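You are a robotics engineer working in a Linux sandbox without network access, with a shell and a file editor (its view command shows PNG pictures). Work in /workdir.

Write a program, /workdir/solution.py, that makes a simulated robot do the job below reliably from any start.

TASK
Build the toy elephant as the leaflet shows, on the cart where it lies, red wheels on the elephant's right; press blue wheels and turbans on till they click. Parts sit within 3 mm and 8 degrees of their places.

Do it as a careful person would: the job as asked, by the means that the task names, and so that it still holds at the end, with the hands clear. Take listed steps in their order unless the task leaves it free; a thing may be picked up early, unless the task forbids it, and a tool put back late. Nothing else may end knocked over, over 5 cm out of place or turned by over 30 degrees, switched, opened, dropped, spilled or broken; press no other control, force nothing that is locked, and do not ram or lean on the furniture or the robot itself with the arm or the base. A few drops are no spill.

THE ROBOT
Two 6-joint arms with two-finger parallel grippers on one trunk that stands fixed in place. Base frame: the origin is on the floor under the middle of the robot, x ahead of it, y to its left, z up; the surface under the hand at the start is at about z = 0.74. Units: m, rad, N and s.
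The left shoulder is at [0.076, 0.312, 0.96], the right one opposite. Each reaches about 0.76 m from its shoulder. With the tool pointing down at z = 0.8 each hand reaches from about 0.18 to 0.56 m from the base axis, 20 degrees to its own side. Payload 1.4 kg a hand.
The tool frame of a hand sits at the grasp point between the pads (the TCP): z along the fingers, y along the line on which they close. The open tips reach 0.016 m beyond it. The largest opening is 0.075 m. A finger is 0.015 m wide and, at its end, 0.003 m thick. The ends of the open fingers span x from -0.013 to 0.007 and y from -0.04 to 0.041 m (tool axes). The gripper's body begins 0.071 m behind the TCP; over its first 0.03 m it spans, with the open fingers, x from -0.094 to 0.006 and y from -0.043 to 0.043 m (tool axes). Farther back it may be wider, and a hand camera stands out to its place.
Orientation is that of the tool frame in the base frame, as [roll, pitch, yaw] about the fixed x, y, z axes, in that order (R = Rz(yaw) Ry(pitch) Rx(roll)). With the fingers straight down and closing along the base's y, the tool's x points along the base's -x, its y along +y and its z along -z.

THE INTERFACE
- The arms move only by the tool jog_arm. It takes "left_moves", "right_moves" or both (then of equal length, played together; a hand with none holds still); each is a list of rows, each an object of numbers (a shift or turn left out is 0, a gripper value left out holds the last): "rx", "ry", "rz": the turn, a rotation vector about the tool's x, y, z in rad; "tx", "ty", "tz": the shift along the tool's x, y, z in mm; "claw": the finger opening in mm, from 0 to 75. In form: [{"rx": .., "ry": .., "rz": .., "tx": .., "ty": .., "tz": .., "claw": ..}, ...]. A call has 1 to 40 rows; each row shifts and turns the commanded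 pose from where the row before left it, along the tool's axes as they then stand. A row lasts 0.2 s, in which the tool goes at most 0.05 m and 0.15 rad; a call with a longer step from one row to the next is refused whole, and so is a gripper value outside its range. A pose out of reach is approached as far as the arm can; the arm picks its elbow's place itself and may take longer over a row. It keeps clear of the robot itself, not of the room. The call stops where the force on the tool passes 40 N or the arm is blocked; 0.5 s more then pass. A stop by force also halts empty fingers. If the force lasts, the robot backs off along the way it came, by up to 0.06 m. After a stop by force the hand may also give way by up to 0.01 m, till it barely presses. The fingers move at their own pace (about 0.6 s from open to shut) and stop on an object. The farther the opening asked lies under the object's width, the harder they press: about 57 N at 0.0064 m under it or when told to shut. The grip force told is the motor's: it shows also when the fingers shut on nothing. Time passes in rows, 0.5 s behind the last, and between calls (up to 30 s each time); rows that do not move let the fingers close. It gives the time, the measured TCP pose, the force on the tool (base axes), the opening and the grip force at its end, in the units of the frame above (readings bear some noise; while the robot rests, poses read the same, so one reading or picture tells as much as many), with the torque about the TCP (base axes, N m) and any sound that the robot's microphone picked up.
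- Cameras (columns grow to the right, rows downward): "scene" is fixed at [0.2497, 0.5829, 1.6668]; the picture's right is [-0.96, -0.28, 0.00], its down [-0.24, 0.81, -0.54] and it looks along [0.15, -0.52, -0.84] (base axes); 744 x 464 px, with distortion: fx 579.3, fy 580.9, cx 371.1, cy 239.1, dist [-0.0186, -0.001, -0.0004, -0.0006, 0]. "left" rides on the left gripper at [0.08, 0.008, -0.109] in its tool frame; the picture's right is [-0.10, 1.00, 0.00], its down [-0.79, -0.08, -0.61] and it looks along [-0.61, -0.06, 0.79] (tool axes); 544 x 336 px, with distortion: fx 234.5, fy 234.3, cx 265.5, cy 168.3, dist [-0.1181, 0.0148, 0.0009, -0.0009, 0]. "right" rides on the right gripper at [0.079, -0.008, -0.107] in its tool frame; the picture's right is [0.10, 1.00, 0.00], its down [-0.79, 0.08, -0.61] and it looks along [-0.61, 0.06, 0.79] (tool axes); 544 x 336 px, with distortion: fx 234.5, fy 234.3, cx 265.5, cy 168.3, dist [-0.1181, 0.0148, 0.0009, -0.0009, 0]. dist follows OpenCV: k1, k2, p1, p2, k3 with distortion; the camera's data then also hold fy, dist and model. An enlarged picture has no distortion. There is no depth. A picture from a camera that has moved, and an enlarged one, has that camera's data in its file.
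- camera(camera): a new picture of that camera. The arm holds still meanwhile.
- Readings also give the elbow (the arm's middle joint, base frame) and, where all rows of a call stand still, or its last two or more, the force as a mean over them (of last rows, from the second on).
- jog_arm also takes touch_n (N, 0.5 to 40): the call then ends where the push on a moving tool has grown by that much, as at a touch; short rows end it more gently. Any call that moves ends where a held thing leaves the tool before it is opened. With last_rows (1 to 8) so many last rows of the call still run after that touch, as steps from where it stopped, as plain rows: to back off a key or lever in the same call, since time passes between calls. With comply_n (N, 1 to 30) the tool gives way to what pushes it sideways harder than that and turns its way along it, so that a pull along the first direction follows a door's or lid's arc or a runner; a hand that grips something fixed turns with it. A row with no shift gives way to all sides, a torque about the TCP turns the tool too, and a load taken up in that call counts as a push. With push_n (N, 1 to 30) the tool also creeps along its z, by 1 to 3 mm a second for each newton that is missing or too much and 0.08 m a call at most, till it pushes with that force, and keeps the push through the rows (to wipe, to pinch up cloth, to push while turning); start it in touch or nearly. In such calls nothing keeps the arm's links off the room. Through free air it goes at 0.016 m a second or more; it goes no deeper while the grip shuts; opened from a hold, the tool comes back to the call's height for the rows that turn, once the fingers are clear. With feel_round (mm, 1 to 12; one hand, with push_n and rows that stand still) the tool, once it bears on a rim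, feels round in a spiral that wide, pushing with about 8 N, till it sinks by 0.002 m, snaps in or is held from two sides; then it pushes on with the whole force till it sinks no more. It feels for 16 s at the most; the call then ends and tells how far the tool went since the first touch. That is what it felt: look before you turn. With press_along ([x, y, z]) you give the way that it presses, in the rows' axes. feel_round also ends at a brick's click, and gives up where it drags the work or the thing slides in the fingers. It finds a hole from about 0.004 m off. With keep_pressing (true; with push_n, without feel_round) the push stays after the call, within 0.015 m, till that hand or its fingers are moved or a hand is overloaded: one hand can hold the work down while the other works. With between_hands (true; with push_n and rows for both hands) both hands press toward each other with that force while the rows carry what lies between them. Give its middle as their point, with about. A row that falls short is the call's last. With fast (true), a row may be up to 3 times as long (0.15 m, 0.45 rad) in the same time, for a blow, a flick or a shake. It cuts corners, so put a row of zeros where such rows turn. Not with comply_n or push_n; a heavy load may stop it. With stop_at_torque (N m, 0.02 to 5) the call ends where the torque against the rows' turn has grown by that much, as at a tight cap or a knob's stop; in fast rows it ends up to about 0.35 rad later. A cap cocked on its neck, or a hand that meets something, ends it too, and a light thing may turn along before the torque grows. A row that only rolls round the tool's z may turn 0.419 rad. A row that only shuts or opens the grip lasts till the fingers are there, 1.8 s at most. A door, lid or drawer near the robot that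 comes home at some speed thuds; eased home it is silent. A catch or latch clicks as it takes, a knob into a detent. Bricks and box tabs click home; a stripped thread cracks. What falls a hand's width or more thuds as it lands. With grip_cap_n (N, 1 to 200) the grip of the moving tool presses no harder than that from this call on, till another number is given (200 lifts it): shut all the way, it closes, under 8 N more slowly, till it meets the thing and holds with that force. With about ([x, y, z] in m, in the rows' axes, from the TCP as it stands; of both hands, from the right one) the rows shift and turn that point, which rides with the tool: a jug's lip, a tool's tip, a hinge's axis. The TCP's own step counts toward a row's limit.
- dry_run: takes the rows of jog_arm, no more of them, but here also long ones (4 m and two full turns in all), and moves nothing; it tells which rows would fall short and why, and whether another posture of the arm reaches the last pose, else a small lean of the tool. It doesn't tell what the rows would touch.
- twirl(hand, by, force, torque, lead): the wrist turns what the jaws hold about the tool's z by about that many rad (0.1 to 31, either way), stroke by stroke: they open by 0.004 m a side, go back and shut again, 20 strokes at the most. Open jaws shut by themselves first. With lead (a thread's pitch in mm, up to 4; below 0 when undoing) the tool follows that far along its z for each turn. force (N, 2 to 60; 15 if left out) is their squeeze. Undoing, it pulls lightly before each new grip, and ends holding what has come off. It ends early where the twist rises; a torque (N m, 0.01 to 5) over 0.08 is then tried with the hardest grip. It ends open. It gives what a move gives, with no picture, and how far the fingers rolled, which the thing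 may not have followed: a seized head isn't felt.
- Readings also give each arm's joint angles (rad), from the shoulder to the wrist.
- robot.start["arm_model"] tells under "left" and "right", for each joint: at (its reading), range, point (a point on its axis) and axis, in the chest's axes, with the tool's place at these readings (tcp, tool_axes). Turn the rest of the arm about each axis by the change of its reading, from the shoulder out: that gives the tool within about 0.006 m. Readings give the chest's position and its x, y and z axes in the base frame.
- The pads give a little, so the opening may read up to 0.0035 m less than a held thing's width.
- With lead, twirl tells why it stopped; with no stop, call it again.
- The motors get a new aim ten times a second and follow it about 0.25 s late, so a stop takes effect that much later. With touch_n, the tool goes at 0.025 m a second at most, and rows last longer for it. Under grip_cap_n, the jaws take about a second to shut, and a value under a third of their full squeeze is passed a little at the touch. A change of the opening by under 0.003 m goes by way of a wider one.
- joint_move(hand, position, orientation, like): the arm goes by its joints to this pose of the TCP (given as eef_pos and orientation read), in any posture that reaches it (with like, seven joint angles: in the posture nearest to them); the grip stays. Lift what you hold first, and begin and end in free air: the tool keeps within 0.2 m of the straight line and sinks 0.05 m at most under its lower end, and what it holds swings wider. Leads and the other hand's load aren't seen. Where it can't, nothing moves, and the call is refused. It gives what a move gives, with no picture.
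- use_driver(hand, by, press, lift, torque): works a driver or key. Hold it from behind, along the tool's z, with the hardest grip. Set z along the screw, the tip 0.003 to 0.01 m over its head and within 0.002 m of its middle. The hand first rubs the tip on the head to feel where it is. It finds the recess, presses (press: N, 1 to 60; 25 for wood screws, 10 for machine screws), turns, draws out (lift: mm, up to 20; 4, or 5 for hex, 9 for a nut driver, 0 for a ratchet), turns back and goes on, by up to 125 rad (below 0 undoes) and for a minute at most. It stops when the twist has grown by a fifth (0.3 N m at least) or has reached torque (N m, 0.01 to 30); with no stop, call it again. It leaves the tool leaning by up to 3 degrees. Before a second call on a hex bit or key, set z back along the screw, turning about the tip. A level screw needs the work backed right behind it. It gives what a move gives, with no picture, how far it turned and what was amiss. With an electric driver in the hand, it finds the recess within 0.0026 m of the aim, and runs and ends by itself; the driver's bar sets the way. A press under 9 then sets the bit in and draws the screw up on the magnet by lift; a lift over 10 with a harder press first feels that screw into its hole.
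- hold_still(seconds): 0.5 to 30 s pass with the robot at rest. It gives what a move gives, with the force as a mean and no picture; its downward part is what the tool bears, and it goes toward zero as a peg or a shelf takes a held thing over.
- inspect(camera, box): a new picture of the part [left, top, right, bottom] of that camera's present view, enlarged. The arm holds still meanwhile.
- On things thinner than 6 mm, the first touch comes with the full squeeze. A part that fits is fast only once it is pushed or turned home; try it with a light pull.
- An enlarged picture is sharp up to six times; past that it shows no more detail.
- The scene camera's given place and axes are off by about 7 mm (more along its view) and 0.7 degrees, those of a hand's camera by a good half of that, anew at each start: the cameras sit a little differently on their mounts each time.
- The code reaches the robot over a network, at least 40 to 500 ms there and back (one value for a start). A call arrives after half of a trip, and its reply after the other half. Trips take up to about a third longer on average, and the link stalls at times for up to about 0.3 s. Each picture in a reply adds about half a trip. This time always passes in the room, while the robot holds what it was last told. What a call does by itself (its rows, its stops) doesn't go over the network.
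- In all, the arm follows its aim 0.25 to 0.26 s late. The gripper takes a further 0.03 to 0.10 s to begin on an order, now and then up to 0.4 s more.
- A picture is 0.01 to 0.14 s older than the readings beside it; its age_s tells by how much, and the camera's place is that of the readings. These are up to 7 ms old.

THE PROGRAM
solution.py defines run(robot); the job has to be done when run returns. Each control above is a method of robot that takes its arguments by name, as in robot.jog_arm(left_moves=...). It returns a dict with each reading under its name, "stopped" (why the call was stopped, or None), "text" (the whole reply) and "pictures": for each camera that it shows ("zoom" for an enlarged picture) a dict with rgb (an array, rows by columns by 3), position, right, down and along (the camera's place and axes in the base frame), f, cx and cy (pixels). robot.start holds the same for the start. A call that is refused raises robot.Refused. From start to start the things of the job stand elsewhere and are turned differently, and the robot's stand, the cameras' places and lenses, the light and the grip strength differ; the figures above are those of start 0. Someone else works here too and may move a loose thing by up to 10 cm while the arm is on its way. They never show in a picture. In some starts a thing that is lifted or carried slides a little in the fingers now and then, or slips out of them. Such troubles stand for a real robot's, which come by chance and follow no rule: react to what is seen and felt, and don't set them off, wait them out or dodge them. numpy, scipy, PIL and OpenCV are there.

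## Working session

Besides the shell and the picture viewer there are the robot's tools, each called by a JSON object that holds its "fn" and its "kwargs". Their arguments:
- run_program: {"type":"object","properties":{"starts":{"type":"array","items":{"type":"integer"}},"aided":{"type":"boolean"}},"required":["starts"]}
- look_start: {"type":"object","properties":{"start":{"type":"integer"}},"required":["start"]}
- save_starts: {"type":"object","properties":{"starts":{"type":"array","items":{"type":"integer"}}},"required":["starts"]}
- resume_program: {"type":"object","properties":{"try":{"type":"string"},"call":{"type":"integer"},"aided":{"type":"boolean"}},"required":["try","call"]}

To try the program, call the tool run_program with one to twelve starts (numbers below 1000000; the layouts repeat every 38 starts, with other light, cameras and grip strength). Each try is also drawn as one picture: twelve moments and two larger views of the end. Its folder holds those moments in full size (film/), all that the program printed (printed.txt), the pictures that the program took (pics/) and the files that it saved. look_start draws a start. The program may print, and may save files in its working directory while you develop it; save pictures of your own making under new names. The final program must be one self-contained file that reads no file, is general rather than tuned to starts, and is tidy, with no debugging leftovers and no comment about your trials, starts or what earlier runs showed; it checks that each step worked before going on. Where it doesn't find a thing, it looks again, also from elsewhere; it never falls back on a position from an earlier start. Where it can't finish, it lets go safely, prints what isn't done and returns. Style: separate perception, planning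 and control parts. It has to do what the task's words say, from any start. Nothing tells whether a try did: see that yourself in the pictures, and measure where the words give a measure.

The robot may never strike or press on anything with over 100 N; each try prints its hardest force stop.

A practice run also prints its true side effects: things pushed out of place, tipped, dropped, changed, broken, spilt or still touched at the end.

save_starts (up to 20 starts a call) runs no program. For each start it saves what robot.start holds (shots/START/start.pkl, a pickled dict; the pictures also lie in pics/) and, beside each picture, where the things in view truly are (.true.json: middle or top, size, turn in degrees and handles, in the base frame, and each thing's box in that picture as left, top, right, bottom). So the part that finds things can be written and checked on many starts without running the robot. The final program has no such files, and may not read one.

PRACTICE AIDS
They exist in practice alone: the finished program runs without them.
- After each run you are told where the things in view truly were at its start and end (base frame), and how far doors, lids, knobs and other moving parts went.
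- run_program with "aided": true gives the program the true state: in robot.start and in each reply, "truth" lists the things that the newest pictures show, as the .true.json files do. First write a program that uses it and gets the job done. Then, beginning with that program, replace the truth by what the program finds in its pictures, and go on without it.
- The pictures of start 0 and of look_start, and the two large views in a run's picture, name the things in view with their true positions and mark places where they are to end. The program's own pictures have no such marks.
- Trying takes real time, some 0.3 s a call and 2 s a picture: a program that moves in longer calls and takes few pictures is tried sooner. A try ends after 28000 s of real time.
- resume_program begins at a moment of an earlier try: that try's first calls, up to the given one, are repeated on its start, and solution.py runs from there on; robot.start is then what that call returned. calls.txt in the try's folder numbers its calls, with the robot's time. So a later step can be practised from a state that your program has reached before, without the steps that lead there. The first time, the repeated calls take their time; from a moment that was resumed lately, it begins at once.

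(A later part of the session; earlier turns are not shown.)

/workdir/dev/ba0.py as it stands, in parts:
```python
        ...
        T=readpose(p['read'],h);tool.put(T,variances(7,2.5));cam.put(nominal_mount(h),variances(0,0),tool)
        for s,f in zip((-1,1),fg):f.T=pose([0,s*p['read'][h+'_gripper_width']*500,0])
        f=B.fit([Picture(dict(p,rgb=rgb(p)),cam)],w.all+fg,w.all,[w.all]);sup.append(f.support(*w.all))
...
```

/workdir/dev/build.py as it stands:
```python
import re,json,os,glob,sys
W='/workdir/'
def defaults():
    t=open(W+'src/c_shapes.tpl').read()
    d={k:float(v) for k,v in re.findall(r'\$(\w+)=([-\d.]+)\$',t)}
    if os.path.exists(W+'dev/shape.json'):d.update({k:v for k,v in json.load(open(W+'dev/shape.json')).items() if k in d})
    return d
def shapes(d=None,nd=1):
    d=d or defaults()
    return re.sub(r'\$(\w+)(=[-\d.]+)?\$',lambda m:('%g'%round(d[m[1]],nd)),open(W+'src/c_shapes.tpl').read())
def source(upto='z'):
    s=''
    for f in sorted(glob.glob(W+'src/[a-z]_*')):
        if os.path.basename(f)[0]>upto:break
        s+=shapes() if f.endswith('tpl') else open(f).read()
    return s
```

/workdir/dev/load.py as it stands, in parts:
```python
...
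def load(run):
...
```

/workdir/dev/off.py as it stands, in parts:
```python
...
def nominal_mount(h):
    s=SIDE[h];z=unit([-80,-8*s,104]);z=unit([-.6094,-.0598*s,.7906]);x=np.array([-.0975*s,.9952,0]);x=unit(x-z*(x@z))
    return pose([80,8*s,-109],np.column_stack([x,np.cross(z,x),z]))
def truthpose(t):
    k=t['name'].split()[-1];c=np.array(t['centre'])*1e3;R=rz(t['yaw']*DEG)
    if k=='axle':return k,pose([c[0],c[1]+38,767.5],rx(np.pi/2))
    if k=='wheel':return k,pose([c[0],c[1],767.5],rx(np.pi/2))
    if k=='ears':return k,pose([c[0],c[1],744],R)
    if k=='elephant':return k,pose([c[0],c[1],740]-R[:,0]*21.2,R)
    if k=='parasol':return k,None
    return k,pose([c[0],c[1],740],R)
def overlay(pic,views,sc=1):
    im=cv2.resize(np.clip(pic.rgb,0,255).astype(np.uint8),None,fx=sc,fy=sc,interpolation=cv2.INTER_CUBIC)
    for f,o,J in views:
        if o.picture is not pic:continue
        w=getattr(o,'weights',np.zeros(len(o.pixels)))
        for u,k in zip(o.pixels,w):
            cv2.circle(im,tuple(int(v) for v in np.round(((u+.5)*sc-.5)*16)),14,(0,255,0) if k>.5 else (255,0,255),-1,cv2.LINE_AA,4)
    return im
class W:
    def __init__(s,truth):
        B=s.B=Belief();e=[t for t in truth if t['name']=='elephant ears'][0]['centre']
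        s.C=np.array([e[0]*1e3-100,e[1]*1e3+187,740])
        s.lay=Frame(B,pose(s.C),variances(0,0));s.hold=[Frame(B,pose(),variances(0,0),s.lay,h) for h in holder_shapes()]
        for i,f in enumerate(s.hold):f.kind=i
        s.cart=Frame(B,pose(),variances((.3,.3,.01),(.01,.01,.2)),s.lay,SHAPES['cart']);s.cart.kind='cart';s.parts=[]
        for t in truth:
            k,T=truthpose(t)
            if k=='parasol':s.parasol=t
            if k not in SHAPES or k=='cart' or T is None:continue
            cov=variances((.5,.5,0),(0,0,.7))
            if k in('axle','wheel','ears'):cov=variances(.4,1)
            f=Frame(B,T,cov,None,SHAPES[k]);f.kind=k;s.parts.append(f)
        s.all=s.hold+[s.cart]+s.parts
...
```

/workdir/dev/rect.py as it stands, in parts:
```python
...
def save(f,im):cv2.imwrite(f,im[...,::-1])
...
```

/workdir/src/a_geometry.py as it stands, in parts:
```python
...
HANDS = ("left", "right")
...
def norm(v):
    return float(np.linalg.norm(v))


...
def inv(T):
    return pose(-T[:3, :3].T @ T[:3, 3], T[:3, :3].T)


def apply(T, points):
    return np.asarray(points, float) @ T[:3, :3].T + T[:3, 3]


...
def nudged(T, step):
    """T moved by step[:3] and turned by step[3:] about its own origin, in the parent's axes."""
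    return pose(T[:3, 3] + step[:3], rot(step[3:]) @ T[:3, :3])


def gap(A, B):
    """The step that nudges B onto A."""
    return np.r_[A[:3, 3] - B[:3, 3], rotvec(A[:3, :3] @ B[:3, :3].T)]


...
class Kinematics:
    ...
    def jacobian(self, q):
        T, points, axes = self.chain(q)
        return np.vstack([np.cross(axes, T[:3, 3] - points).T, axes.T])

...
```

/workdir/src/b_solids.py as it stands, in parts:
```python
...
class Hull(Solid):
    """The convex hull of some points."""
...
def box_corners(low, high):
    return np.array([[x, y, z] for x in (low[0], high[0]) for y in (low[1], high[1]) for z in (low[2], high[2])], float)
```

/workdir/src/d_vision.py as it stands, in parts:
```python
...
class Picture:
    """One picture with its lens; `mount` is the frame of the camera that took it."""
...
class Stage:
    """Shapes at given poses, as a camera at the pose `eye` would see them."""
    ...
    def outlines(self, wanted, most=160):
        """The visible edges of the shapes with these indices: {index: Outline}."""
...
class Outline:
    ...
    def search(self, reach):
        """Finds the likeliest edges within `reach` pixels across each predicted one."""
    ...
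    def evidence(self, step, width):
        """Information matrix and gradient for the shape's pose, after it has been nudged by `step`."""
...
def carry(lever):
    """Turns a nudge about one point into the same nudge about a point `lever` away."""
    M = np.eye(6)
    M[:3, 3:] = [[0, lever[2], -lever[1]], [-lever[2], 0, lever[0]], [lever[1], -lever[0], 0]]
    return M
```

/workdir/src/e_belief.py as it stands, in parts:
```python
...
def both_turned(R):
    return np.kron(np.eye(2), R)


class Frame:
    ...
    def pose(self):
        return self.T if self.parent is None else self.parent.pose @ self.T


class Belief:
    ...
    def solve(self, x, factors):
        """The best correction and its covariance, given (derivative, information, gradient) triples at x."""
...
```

View /workdir/tmp/a.png

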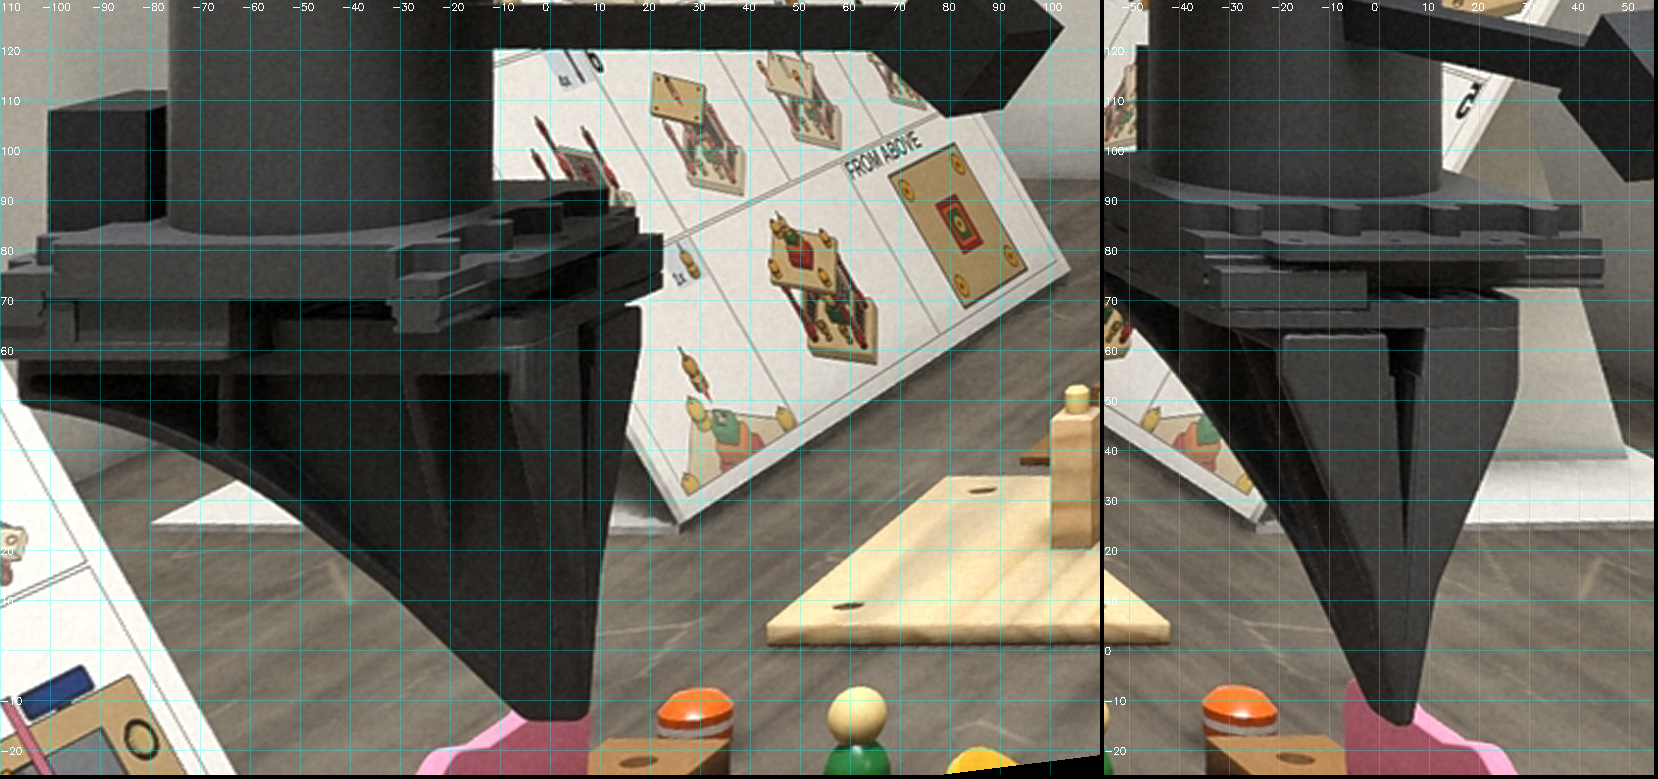

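```bash
cd /workdir; python3 - <<'E'
t=open('src/c_shapes.tpl').read()
t=t[:t.index('def finger_shape')]+'''def finger_shape(side):
    """One finger in the tool's axes, its pad on the plane y = 0."""
    end = [($f_x0=5$, 0, 16), ($f_x1=4.5$, $f_y0=2.5$, 16), ($f_x2=-3$, 0, 16), ($f_x2$, $f_y0$, 16)]
    tip = [($f_xa=6.8$, 0, 14), ($f_xb=6.5$, $f_ya=3.3$, 14)]
    neck = [($f_x3=7$, $f_yb=0$, -10), ($f_x4=5$, $f_y1=7.5$, -10), ($f_x5=-29$, $f_yc=0$, -10), ($f_x6=-27$, $f_y2=7$, -10)]
    root = [($f_x7=7$, $f_y5=2$, -50), ($f_x8=4$, $f_y3=23$, -50), ($f_x9=-78$, $f_y6=2$, -50), ($f_x10=-76$, $f_y7=18$, -50)]
    slide = box_corners((-94, 2, -67), (5, 23, -50))
    return [Hull(np.multiply(points, (1, side, 1))) for points in (end + tip + neck, neck + root, slide)]


FINGERS = {side: finger_shape(side) for side in (-1, 1)}
'''
open('src/c_shapes.tpl','w').write(t)
E
cd dev; cat > ba.py <<'E'
from off import *
import scipy.sparse as sp, scipy.sparse.linalg as sl, multiprocessing as mp
cv2.setNumThreads(1)
_h=Hull.__init__
def _hi(s,points,*a,**k):_h(s,points,*a,**k);s.pts=np.asarray(points,float)
Hull.__init__=_hi
def mk(d):
    g=dict(globals());exec(build.shapes(d,5),g);S=dict(g['SHAPES'])
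    for i,h in enumerate(g['holder_shapes']()):S[i]=h
    for s in(-1,1):S['f',s]=g['FINGERS'][s]
    S['palm']=[Hull(box_corners((-94,-45,-110),(8,45,-64)))]
    return S
def segs(s):
    if isinstance(s,Prism):
        E=np.c_[s.E,np.zeros(len(s.E))];return np.vstack([s.low,s.high,s.low]),np.vstack([s.low+E,s.high+E,s.high])
    if isinstance(s,Lathe):
        v=np.c_[s.r,0*s.r,s.z];return v[:-1],v[1:]
    i,j=np.triu_indices(len(s.pts),1);return s.pts[i],s.pts[j]
def shapejac(kind,pl,gl):
    J=np.zeros((len(pl),len(names)));done=np.zeros(len(pl),bool)
    for s,(A,Bb,ids,dA,dB) in zip(S[kind],DS[kind]):
        p=apply(inv(s.T),pl);g=gl@s.T[:3,:3]
        if isinstance(s,Lathe):
            r=np.hypot(p[:,0],p[:,1]);g=np.c_[dot(g[:,:2],p[:,:2])/(r+1e-9),0*r,g[:,2]];p=np.c_[r,0*r,p[:,2]]
        E=Bb-A;t=np.clip(dot(p[:,None]-A,E)/(dot(E,E)+1e-12),0,1);d=np.linalg.norm(A+t[...,None]*E-p[:,None],axis=2)
        k=d.argmin(1);m=np.flatnonzero((d.min(1)<1e-3)&~done);done[m]=True
        if len(ids) and len(m):
            k=k[m];t=t[m,k][:,None];J[np.ix_(m,ids)]=dot(dA[:,k]*(1-t)+dB[:,k]*t,g[m]).T
    return J
def work(a):
    D,width,show=a;n=len(names);parts=D['parts'];N=n+6*(len(parts)+len(D['st'])+2);H=np.zeros((N,N));b=np.zeros(N)
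    pi=lambda k:n+6*(0 if k<4 else k);ci=lambda k:n+6*(len(parts)+k);mi=lambda h:N-12+6*HANDS.index(h)
    D.setdefault('M',{h:inv(nominal_mount(h)) for h in HANDS});D.setdefault('p0',list(parts));stat={};cols=[]
    for k,s in enumerate(D['st']):
        for p in s['pics']+s.get('late',[]):
            if not p['zoom'] and len(s['pics'])==1 and k%2:continue
            pic=Picture(dict(p,rgb=rgb(p)),None);placed=list(parts);hs=s if k else None;kk=k
            if k==0 and any(p is q for q in s['late']):
                c=[(i,q) for i,q in enumerate(D['st']) if i and q['read']['t']==p['read']['t']]
                if not c:continue
                kk,hs=c[0]
            want=list(range(len(parts))) if kk==k else []
            if hs:
                T=hs['T']@D['M'][hs['h']];wd=hs['read'][hs['h']+'_gripper_width']*500
                placed+=[(('f',-1),T@pose([0,-wd,0])),(('f',1),T@pose([0,wd,0])),('palm',T)];want+=[len(parts),len(parts)+1]
            O=Stage(pic,s['T'],[(S[a],T) for a,T in placed]).outlines(want,300)
            for i,o in O.items():
                kind,T=placed[i];fin=i>=len(parts)
                wd=max(width*o.scale*(FW if fin else 1),1.8*o.noise);o.search(3*wd+2);o.evidence(np.zeros(6),wd)
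                pl=apply(inv(T),o.points);w=o.weights/wd**2/(1+len(pl)/80)*(1 if p['zoom'] else .4)
                if fin:w=w*(pl[:,2]>-45)*.3
                Js=shapejac(kind,pl,o.jacobian[:,:3]@T[:3,:3]);u=np.flatnonzero(Js.any(0));blocks=[(u,Js[:,u])];c=T[:3,3]
                r6=np.arange(6)
                if not fin or kk!=k:blocks.append((ci(k)+r6,-o.jacobian@carry(c-s['T'][:3,3])))
                if not fin:blocks.append((pi(i)+r6,o.jacobian))
                else:
                    blocks.append((mi(hs['h'])+r6,o.jacobian@carry(c-placed[-1][1][:3,3])@both_turned(hs['T'][:3,:3])))
                    if kk!=k:blocks.append((ci(kk)+r6,o.jacobian@carry(c-hs['T'][:3,3])))
                idx=np.concatenate([x[0] for x in blocks]);J=np.hstack([x[1] for x in blocks]+[np.tanh(o.due[0,:,3]-o.due[1,:,3])[:,None]])
                h=(J.T*w)@J;g=(J.T*w)@o.misses;sh=h[:-1,-1]/(h[-1,-1]+1/.3**2)
                H[np.ix_(idx,idx)]+=h[:-1,:-1]-np.outer(sh,h[-1,:-1]);b[idx]+=g[:-1]-sh*g[-1]
                if p['zoom']:e=stat.setdefault(kind,np.zeros(3));e+=[len(pl),o.weights.sum(),(o.weights*(o.misses/o.scale)**2).sum()]
            if show and p['zoom']:save('../tmp/ov/'+p['file'].split('/')[-3]+'_'+p['camera'][0]+p['file'].split('/')[-1],overlay(pic,[(0,o,0) for o in O.values()]))
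    def prior(i,e,sg):
        H[i:i+6,i:i+6]+=np.diag(1/np.array(sg)**2);b[i:i+6]+=e/np.array(sg)**2
    for i,((kind,T),(_,T0)) in enumerate(zip(parts,D['p0'])):
        sg=[2,2,.001,1e-5,1e-5,.05]
        if i<4:sg=[.01,.01,.001,1e-5,1e-5,1e-5]
        if kind=='cart':sg=[.05,.05,.001,1e-5,1e-5,1e-3];T0=pose(D['C'])
        if kind in('axle','wheel','ears'):
            sg=[.5,.5,.1,.01,.01,.01];T0=min([truthpose(t)[1] for t in D['truth'] if t['name'].endswith(kind)],key=lambda x:norm(x[:3,3]-T[:3,3]))
        if kind=='parasol':sg=[3,3,3,.1,.1,.1]
        prior(n+6*i,gap(T0,T),sg)
    for k in range(len(D['st'])):prior(ci(k),np.zeros(6),[3,3,3,.01,.01,.01])
    for h in HANDS:prior(mi(h),gap(inv(nominal_mount(h)),D['M'][h]),[3.5,3.5,3.5,.006,.006,.006])
    K=np.linalg.solve(H[n:,n:],np.c_[H[n:,:n],b[n:]])
    return H[:n,:n]-H[:n,n:]@K[:,:n],b[:n]-H[:n,n:]@K[:,n],K,stat,D
files=sorted(glob.glob('../tmp/ba_*.pkl'));Ds=[pickle.load(open(f,'rb')) for f in files];os.makedirs('../tmp/ov',exist_ok=True)
d=build.defaults();names=list(d);d0=dict(d);ws=[float(x) for x in sys.argv[1:]]
for it,width in enumerate(ws):
    S=mk(d);DS={k:[[*segs(s),[],[],[]] for s in v] for k,v in S.items()};FW=3 if width>.7 else 1.5
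    for j,nm in enumerate(names):
        S2=mk(dict(d,**{nm:d[nm]+.01}))
        for k in S:
            for e,s in zip(DS[k],S2[k]):
                A,Bb=segs(s)
                if np.abs(A-e[0]).max()+np.abs(Bb-e[1]).max()>1e-6:e[2].append(j);e[3].append((A-e[0])*100);e[4].append((Bb-e[1])*100)
    for k in S:
        for e in DS[k]:e[3]=np.array(e[3]);e[4]=np.array(e[4])
    with mp.get_context('fork').Pool(2) as pool:R=pool.map(work,[(D,width,it==len(ws)-1) for D in Ds],1)
    H=sum(r[0] for r in R)+np.eye(len(names))/1.5**2;b=sum(r[1] for r in R)+np.array([d0[k]-d[k] for k in names])/3**2
    dx=np.linalg.solve(H,b)*1.3;Ds=[r[4] for r in R]
    for j,k in enumerate(names):d[k]=round(d[k]+dx[j],3)
    for r,D in zip(R,Ds):
        x=(1.3*r[2][:,-1]-r[2][:,:-1]@dx).reshape(-1,6);np_=len(D['parts'])
        D['parts']=[(k,nudged(T,x[0 if i<4 else i])) for i,(k,T) in enumerate(D['parts'])]
        for k,s in enumerate(D['st']):s['T']=nudged(s['T'],x[np_+k])
        for k,h in enumerate(HANDS):D['M'][h]=nudged(D['M'][h],x[k-2])
    st={k:sum(r[3].get(k,0) for r in R) for k in S if k!='palm'}
    print(width,round(np.abs(dx).max(),2),names[np.abs(dx).argmax()],' '.join(f'{k}:{v[1]/v[0]:.2f}/{(v[2]/v[1])**.5:.2f}' for k,v in st.items()) if it==len(ws)-1 else '',flush=True)
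json.dump(d,open('shape.json','w'))
for f,D in zip(files,Ds):pickle.dump(D,open(f,'wb'))
sg=np.sqrt(np.diag(np.linalg.inv(H)))
print(' '.join(f'{k}={d[k]:.1f}'+('?' if s>.2 else '') for k,s in zip(names,sg)))
M=np.array([gap(inv(D['M'][h]),nominal_mount(h)) for D in Ds for h in HANDS])*[1,1,1,57.3,57.3,57.3];print(M.mean(0),M.std(0))
E
time python3 ba.py 1.2 1.2 .8 .8 .5 .5 .3 .3
```

```text
1.2 6.53 cr_w 
1.2 1.73 ea_c 
0.8 1.73 el_n 
0.8 4.24 tb_z0 
0.5 3.02 tb_z1 
0.5 5.31 tb_z0 
0.3 3.55 tb_z1 
0.3 1.84 tb_z2 cart:0.70/0.22 axle:0.73/0.13 wheel:0.64/0.13 elephant:0.60/0.22 ears:0.71/0.18 saddle:0.58/0.19 seat:0.70/0.21 rider:0.67/0.17 turban:0.62/0.28 parasol:0.61/0.13 guard:0.69/0.18 0:0.75/0.15 1:0.70/0.14 2:0.71/0.14 3:0.75/0.13 ('f', -1):0.66/0.29 ('f', 1):0.69/0.28
cr_l=134.0 cr_w=59.5 deck0=38.9 ch_y=34.2 ch_l=59.6 ch_w=11.4? ch_h=48.4 ft_y=49.8 ft_h=5.3 ar_x=-75.0 ar_y=200.1 ar_l=139.8 ar_w=111.8 ar_h=11.4 sl_l=42.3 sl_w=15.1 fk_x=11.9 fk_h=29.7 fk_i=4.8 fk_y0=178.1 fk_y1=188.0 wr_x=-75.1 wr_y=-150.0 wr_l=139.8 wr_w=39.8 wr_h=11.4 er_x=100.0 er_y=-215.2 er_w=35.8 er_l=149.8 er_h=15.3 er_hy=-270.4 er_hr=5.1 pk_x=33.2 pk_l=27.8 pk_w=29.7 gh_x=113.1 gh_r=10.2 deck_w=59.8 deck1=47.3 deck2=53.1 ax_x=80.1 bb_z=30.1 bb_l=25.6 ax_z=32.4 ax_r=11.0 bb_y=29.9 wh_r1=11.9 wh_r2=16.0 wh_r3=22.1 wh_r=23.7 wh_z=4.9 sh_r=5.2 sh_z=68.6 st_r=3.5 sh_z2=70.8? st_z=80.9 st_z2=82.5 fg_r=8.8 fg_b0=14.6 fg_b1=17.8 fg_z1=20.7 fg_r2=7.4 fg_r3=4.0? hd_r=7.9 hd_z=35.6 pg_r=3.2 pg_z=46.5 pg_z2=47.3 tb_r0=9.4 tb_r=10.5 tb_z0=10.2 tb_z1=8.1 tb_z2=5.6? tb_z3=10.2 tb_z4=13.4 tb_z5=15.6 tb_z6=16.0? ps_r=4.0 ps_z0=70.0 ps_r0=28.0 ps_r1=27.8 ps_z1=74.1 ps_r2=22.4? ps_z2=79.5? ps_z3=83.7 kn_r=7.0 ps_z4=87.9 kn_z=100.0 kn_z2=102.6 ft_o=45.7 ft_i=20.4 el_a=17.0? el_b=31.3 el_c=45.9? el_d=47.9? el_e=52.6?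 el_f=72.6? el_g=72.2 el_h=74.5 el_i=18.5 el_j=18.0 el_k=94.4 el_l=95.5 el_m=30.2 el_n=25.2? el_o=84.5? el_p=83.9 el_q=93.3 el_r=91.0 el_s=84.3 el_t=99.0 el_top=101.5 sl_1=54.1 sl_z=77.3 sl_0=46.1 el_u=38.4 el_v=99.7 el_w=32.3 el_back=87.4 el_x=85.5 el_y=-49.9 el_z=-53.7 el_aa=29.6? peg_x=-4.0 peg_w=9.1 peg_z=100.4 peg_w2=6.8? peg_z2=101.8? tk_a=62.3? tk_b=62.1? tk_c=66.3? tk_d=54.6 tk_e=80.0? tk_f=51.7 tk_g=89.3? tk_h=57.2? tk_i=77.9? tk_j=57.4? el_hw=13.9 ey_x=74.1 ey_z=81.8 ey_r=4.3 ey_r2=2.0 ea_n=15.0 ea_z=26.3 ea_a=8.9? ea_b=18.5? ea_c=28.0? ea_d=33.3 ea_e=42.3 ea_f=45.0 ea_g=46.0 ea_h=42.8 ea_i=51.5 ea_j=54.0 ea_k=51.8 ea_l=49.2 ea_m=49.4 ea_t=3.4 sd_i=14.7 sd_z=34.4 sd_o=19.5 sd_l=26.9 sd_h=39.2 sd_q=9.8 se_x=22.5 se_r=9.4 se_r2=4.3 se_l=69.6 se_w=33.7 se_z=9.7 se_h=21.4 wh_hub=4.7 f_x0=4.9? f_x1=5.5? f_y0=2.2 f_x2=-6.5? f_xa=6.4? f_xb=6.5? f_ya=2.3 f_x3=5.7? f_yb=0.9? f_x4=6.2? f_y1=6.4 f_x5=-28.6? f_yc=0.5 f_x6=-29.2? f_y2=6.6 f_x7=6.2? f_y5=3.5? f_x8=7.1? f_y3=21.8 f_x9=-70.1? f_y6=4.6 f_x10=-69.3? f_y7=23.0?
[-1.08 -0.37  1.51 -0.03 -0.    0.02] [2.81 2.19 2.65 0.19 0.19 0.19]
real	3m57.929s
user	6m6.899s
sys	0m12.141s
```

```bash
cd /workdir && ls -la . src dev runs && wc -l src/* dev/*.py
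```

```text
.:
total 52
drwxr-xr-x  9 agent agent 4096 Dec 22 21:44 .
drwxr-xr-x 22 root  root  4096 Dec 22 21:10 ..
drwxr-xr-x  2 agent agent 4096 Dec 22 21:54 dev
drwxr-xr-x  2 agent agent 4096 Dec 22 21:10 pics
drwxr-xr-x 17 agent agent 4096 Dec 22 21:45 runs
drwxr-xr-x 22 agent agent 4096 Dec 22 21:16 shots
-rw-r--r--  1 agent agent 9264 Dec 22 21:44 solution.py
drwxr-xr-x  2 agent agent 4096 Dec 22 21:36 src
drwxr-xr-x  3 agent agent 4096 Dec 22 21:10 start0
drwxr-xr-x  3 agent agent 4096 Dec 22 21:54 tmp

dev:
total 84
drwxr-xr-x 2 agent agent 4096 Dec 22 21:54 .
drwxr-xr-x 9 agent agent 4096 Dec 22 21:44 ..
-rw-r--r-- 1 agent agent 6953 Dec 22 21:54 ba.py
-rw-r--r-- 1 agent agent 1463 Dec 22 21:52 ba0.py
-rw-r--r-- 1 agent agent  657 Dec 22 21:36 build.py
-rw-r--r-- 1 agent agent  466 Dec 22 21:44 fake.py
-rw-r--r-- 1 agent agent  867 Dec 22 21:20 leaf.py
-rw-r--r-- 1 agent agent  779 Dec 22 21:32 load.py
-rw-r--r-- 1 agent agent  512 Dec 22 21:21 log.py
-rw-r--r-- 1 agent agent  842 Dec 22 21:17 mont.py
-rw-r--r-- 1 agent agent 3458 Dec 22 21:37 off.py
-rw-r--r-- 1 agent agent  821 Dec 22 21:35 pix.py
-rw-r--r-- 1 agent agent 2458 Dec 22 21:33 rect.py
-rw-r--r-- 1 agent agent 3166 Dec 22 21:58 shape.json
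-rw-r--r-- 1 agent agent 1283 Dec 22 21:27 simple_arm.py
-rw-r--r-- 1 agent agent  747 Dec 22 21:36 t1.py
-rw-r--r-- 1 agent agent  966 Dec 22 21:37 t2.py
-rw-r--r-- 1 agent agent 2206 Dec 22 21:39 t3.py
-rw-r--r-- 1 agent agent 2185 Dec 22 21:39 t4.py
-rw-r--r-- 1 agent agent  799 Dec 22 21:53 t5.py

runs:
total 68
drwxr-xr-x 17 agent agent 4096 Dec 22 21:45 .
drwxr-xr-x  9 agent agent 4096 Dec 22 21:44 ..
drwxr-xr-x  4 agent agent 4096 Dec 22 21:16 002_start0
drwxr-xr-x  4 agent agent 4096 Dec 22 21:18 003_start0
drwxr-xr-x  4 agent agent 4096 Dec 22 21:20 004_start6
drwxr-xr-x  4 agent agent 4096 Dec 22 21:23 005_start0
drwxr-xr-x  4 agent agent 4096 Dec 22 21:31 006_start0
drwxr-xr-x  4 agent agent 4096 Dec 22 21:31 006_start12
drwxr-xr-x  4 agent agent 4096 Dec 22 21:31 006_start2
drwxr-xr-x  4 agent agent 4096 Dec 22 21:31 006_start6
drwxr-xr-x  4 agent agent 4096 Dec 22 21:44 007_start13
drwxr-xr-x  4 agent agent 4096 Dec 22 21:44 007_start15
drwxr-xr-x  4 agent agent 4096 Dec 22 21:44 007_start19
drwxr-xr-x  4 agent agent 4096 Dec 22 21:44 007_start3
drwxr-xr-x  4 agent agent 4096 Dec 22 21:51 008_start11
drwxr-xr-x  4 agent agent 4096 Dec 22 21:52 008_start15
drwxr-xr-x  4 agent agent 4096 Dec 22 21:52 008_start19

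src:
total 60
drwxr-xr-x 2 agent agent  4096 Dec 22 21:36 .
drwxr-xr-x 9 agent agent  4096 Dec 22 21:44 ..
-rw-r--r-- 1 agent agent  4716 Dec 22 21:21 a_geometry.py
-rw-r--r-- 1 agent agent  8769 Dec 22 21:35 b_solids.py
-rw-r--r-- 1 agent agent  7453 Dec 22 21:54 c_shapes.tpl
-rw-r--r-- 1 agent agent 13289 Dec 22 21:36 d_vision.py
-rw-r--r-- 1 agent agent  6161 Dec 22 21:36 e_belief.py
  146 src/a_geometry.py
  187 src/b_solids.py
  116 src/c_shapes.tpl
  251 src/d_vision.py
  149 src/e_belief.py
  105 dev/ba.py
   20 dev/ba0.py
   16 dev/build.py
   12 dev/fake.py
   18 dev/leaf.py
   15 dev/load.py
   14 dev/log.py
   15 dev/mont.py
   65 dev/off.py
   13 dev/pix.py
   36 dev/rect.py
   26 dev/simple_arm.py
   13 dev/t1.py
   14 dev/t2.py
   29 dev/t3.py
   36 dev/t4.py
   10 dev/t5.py
 1306 total
```

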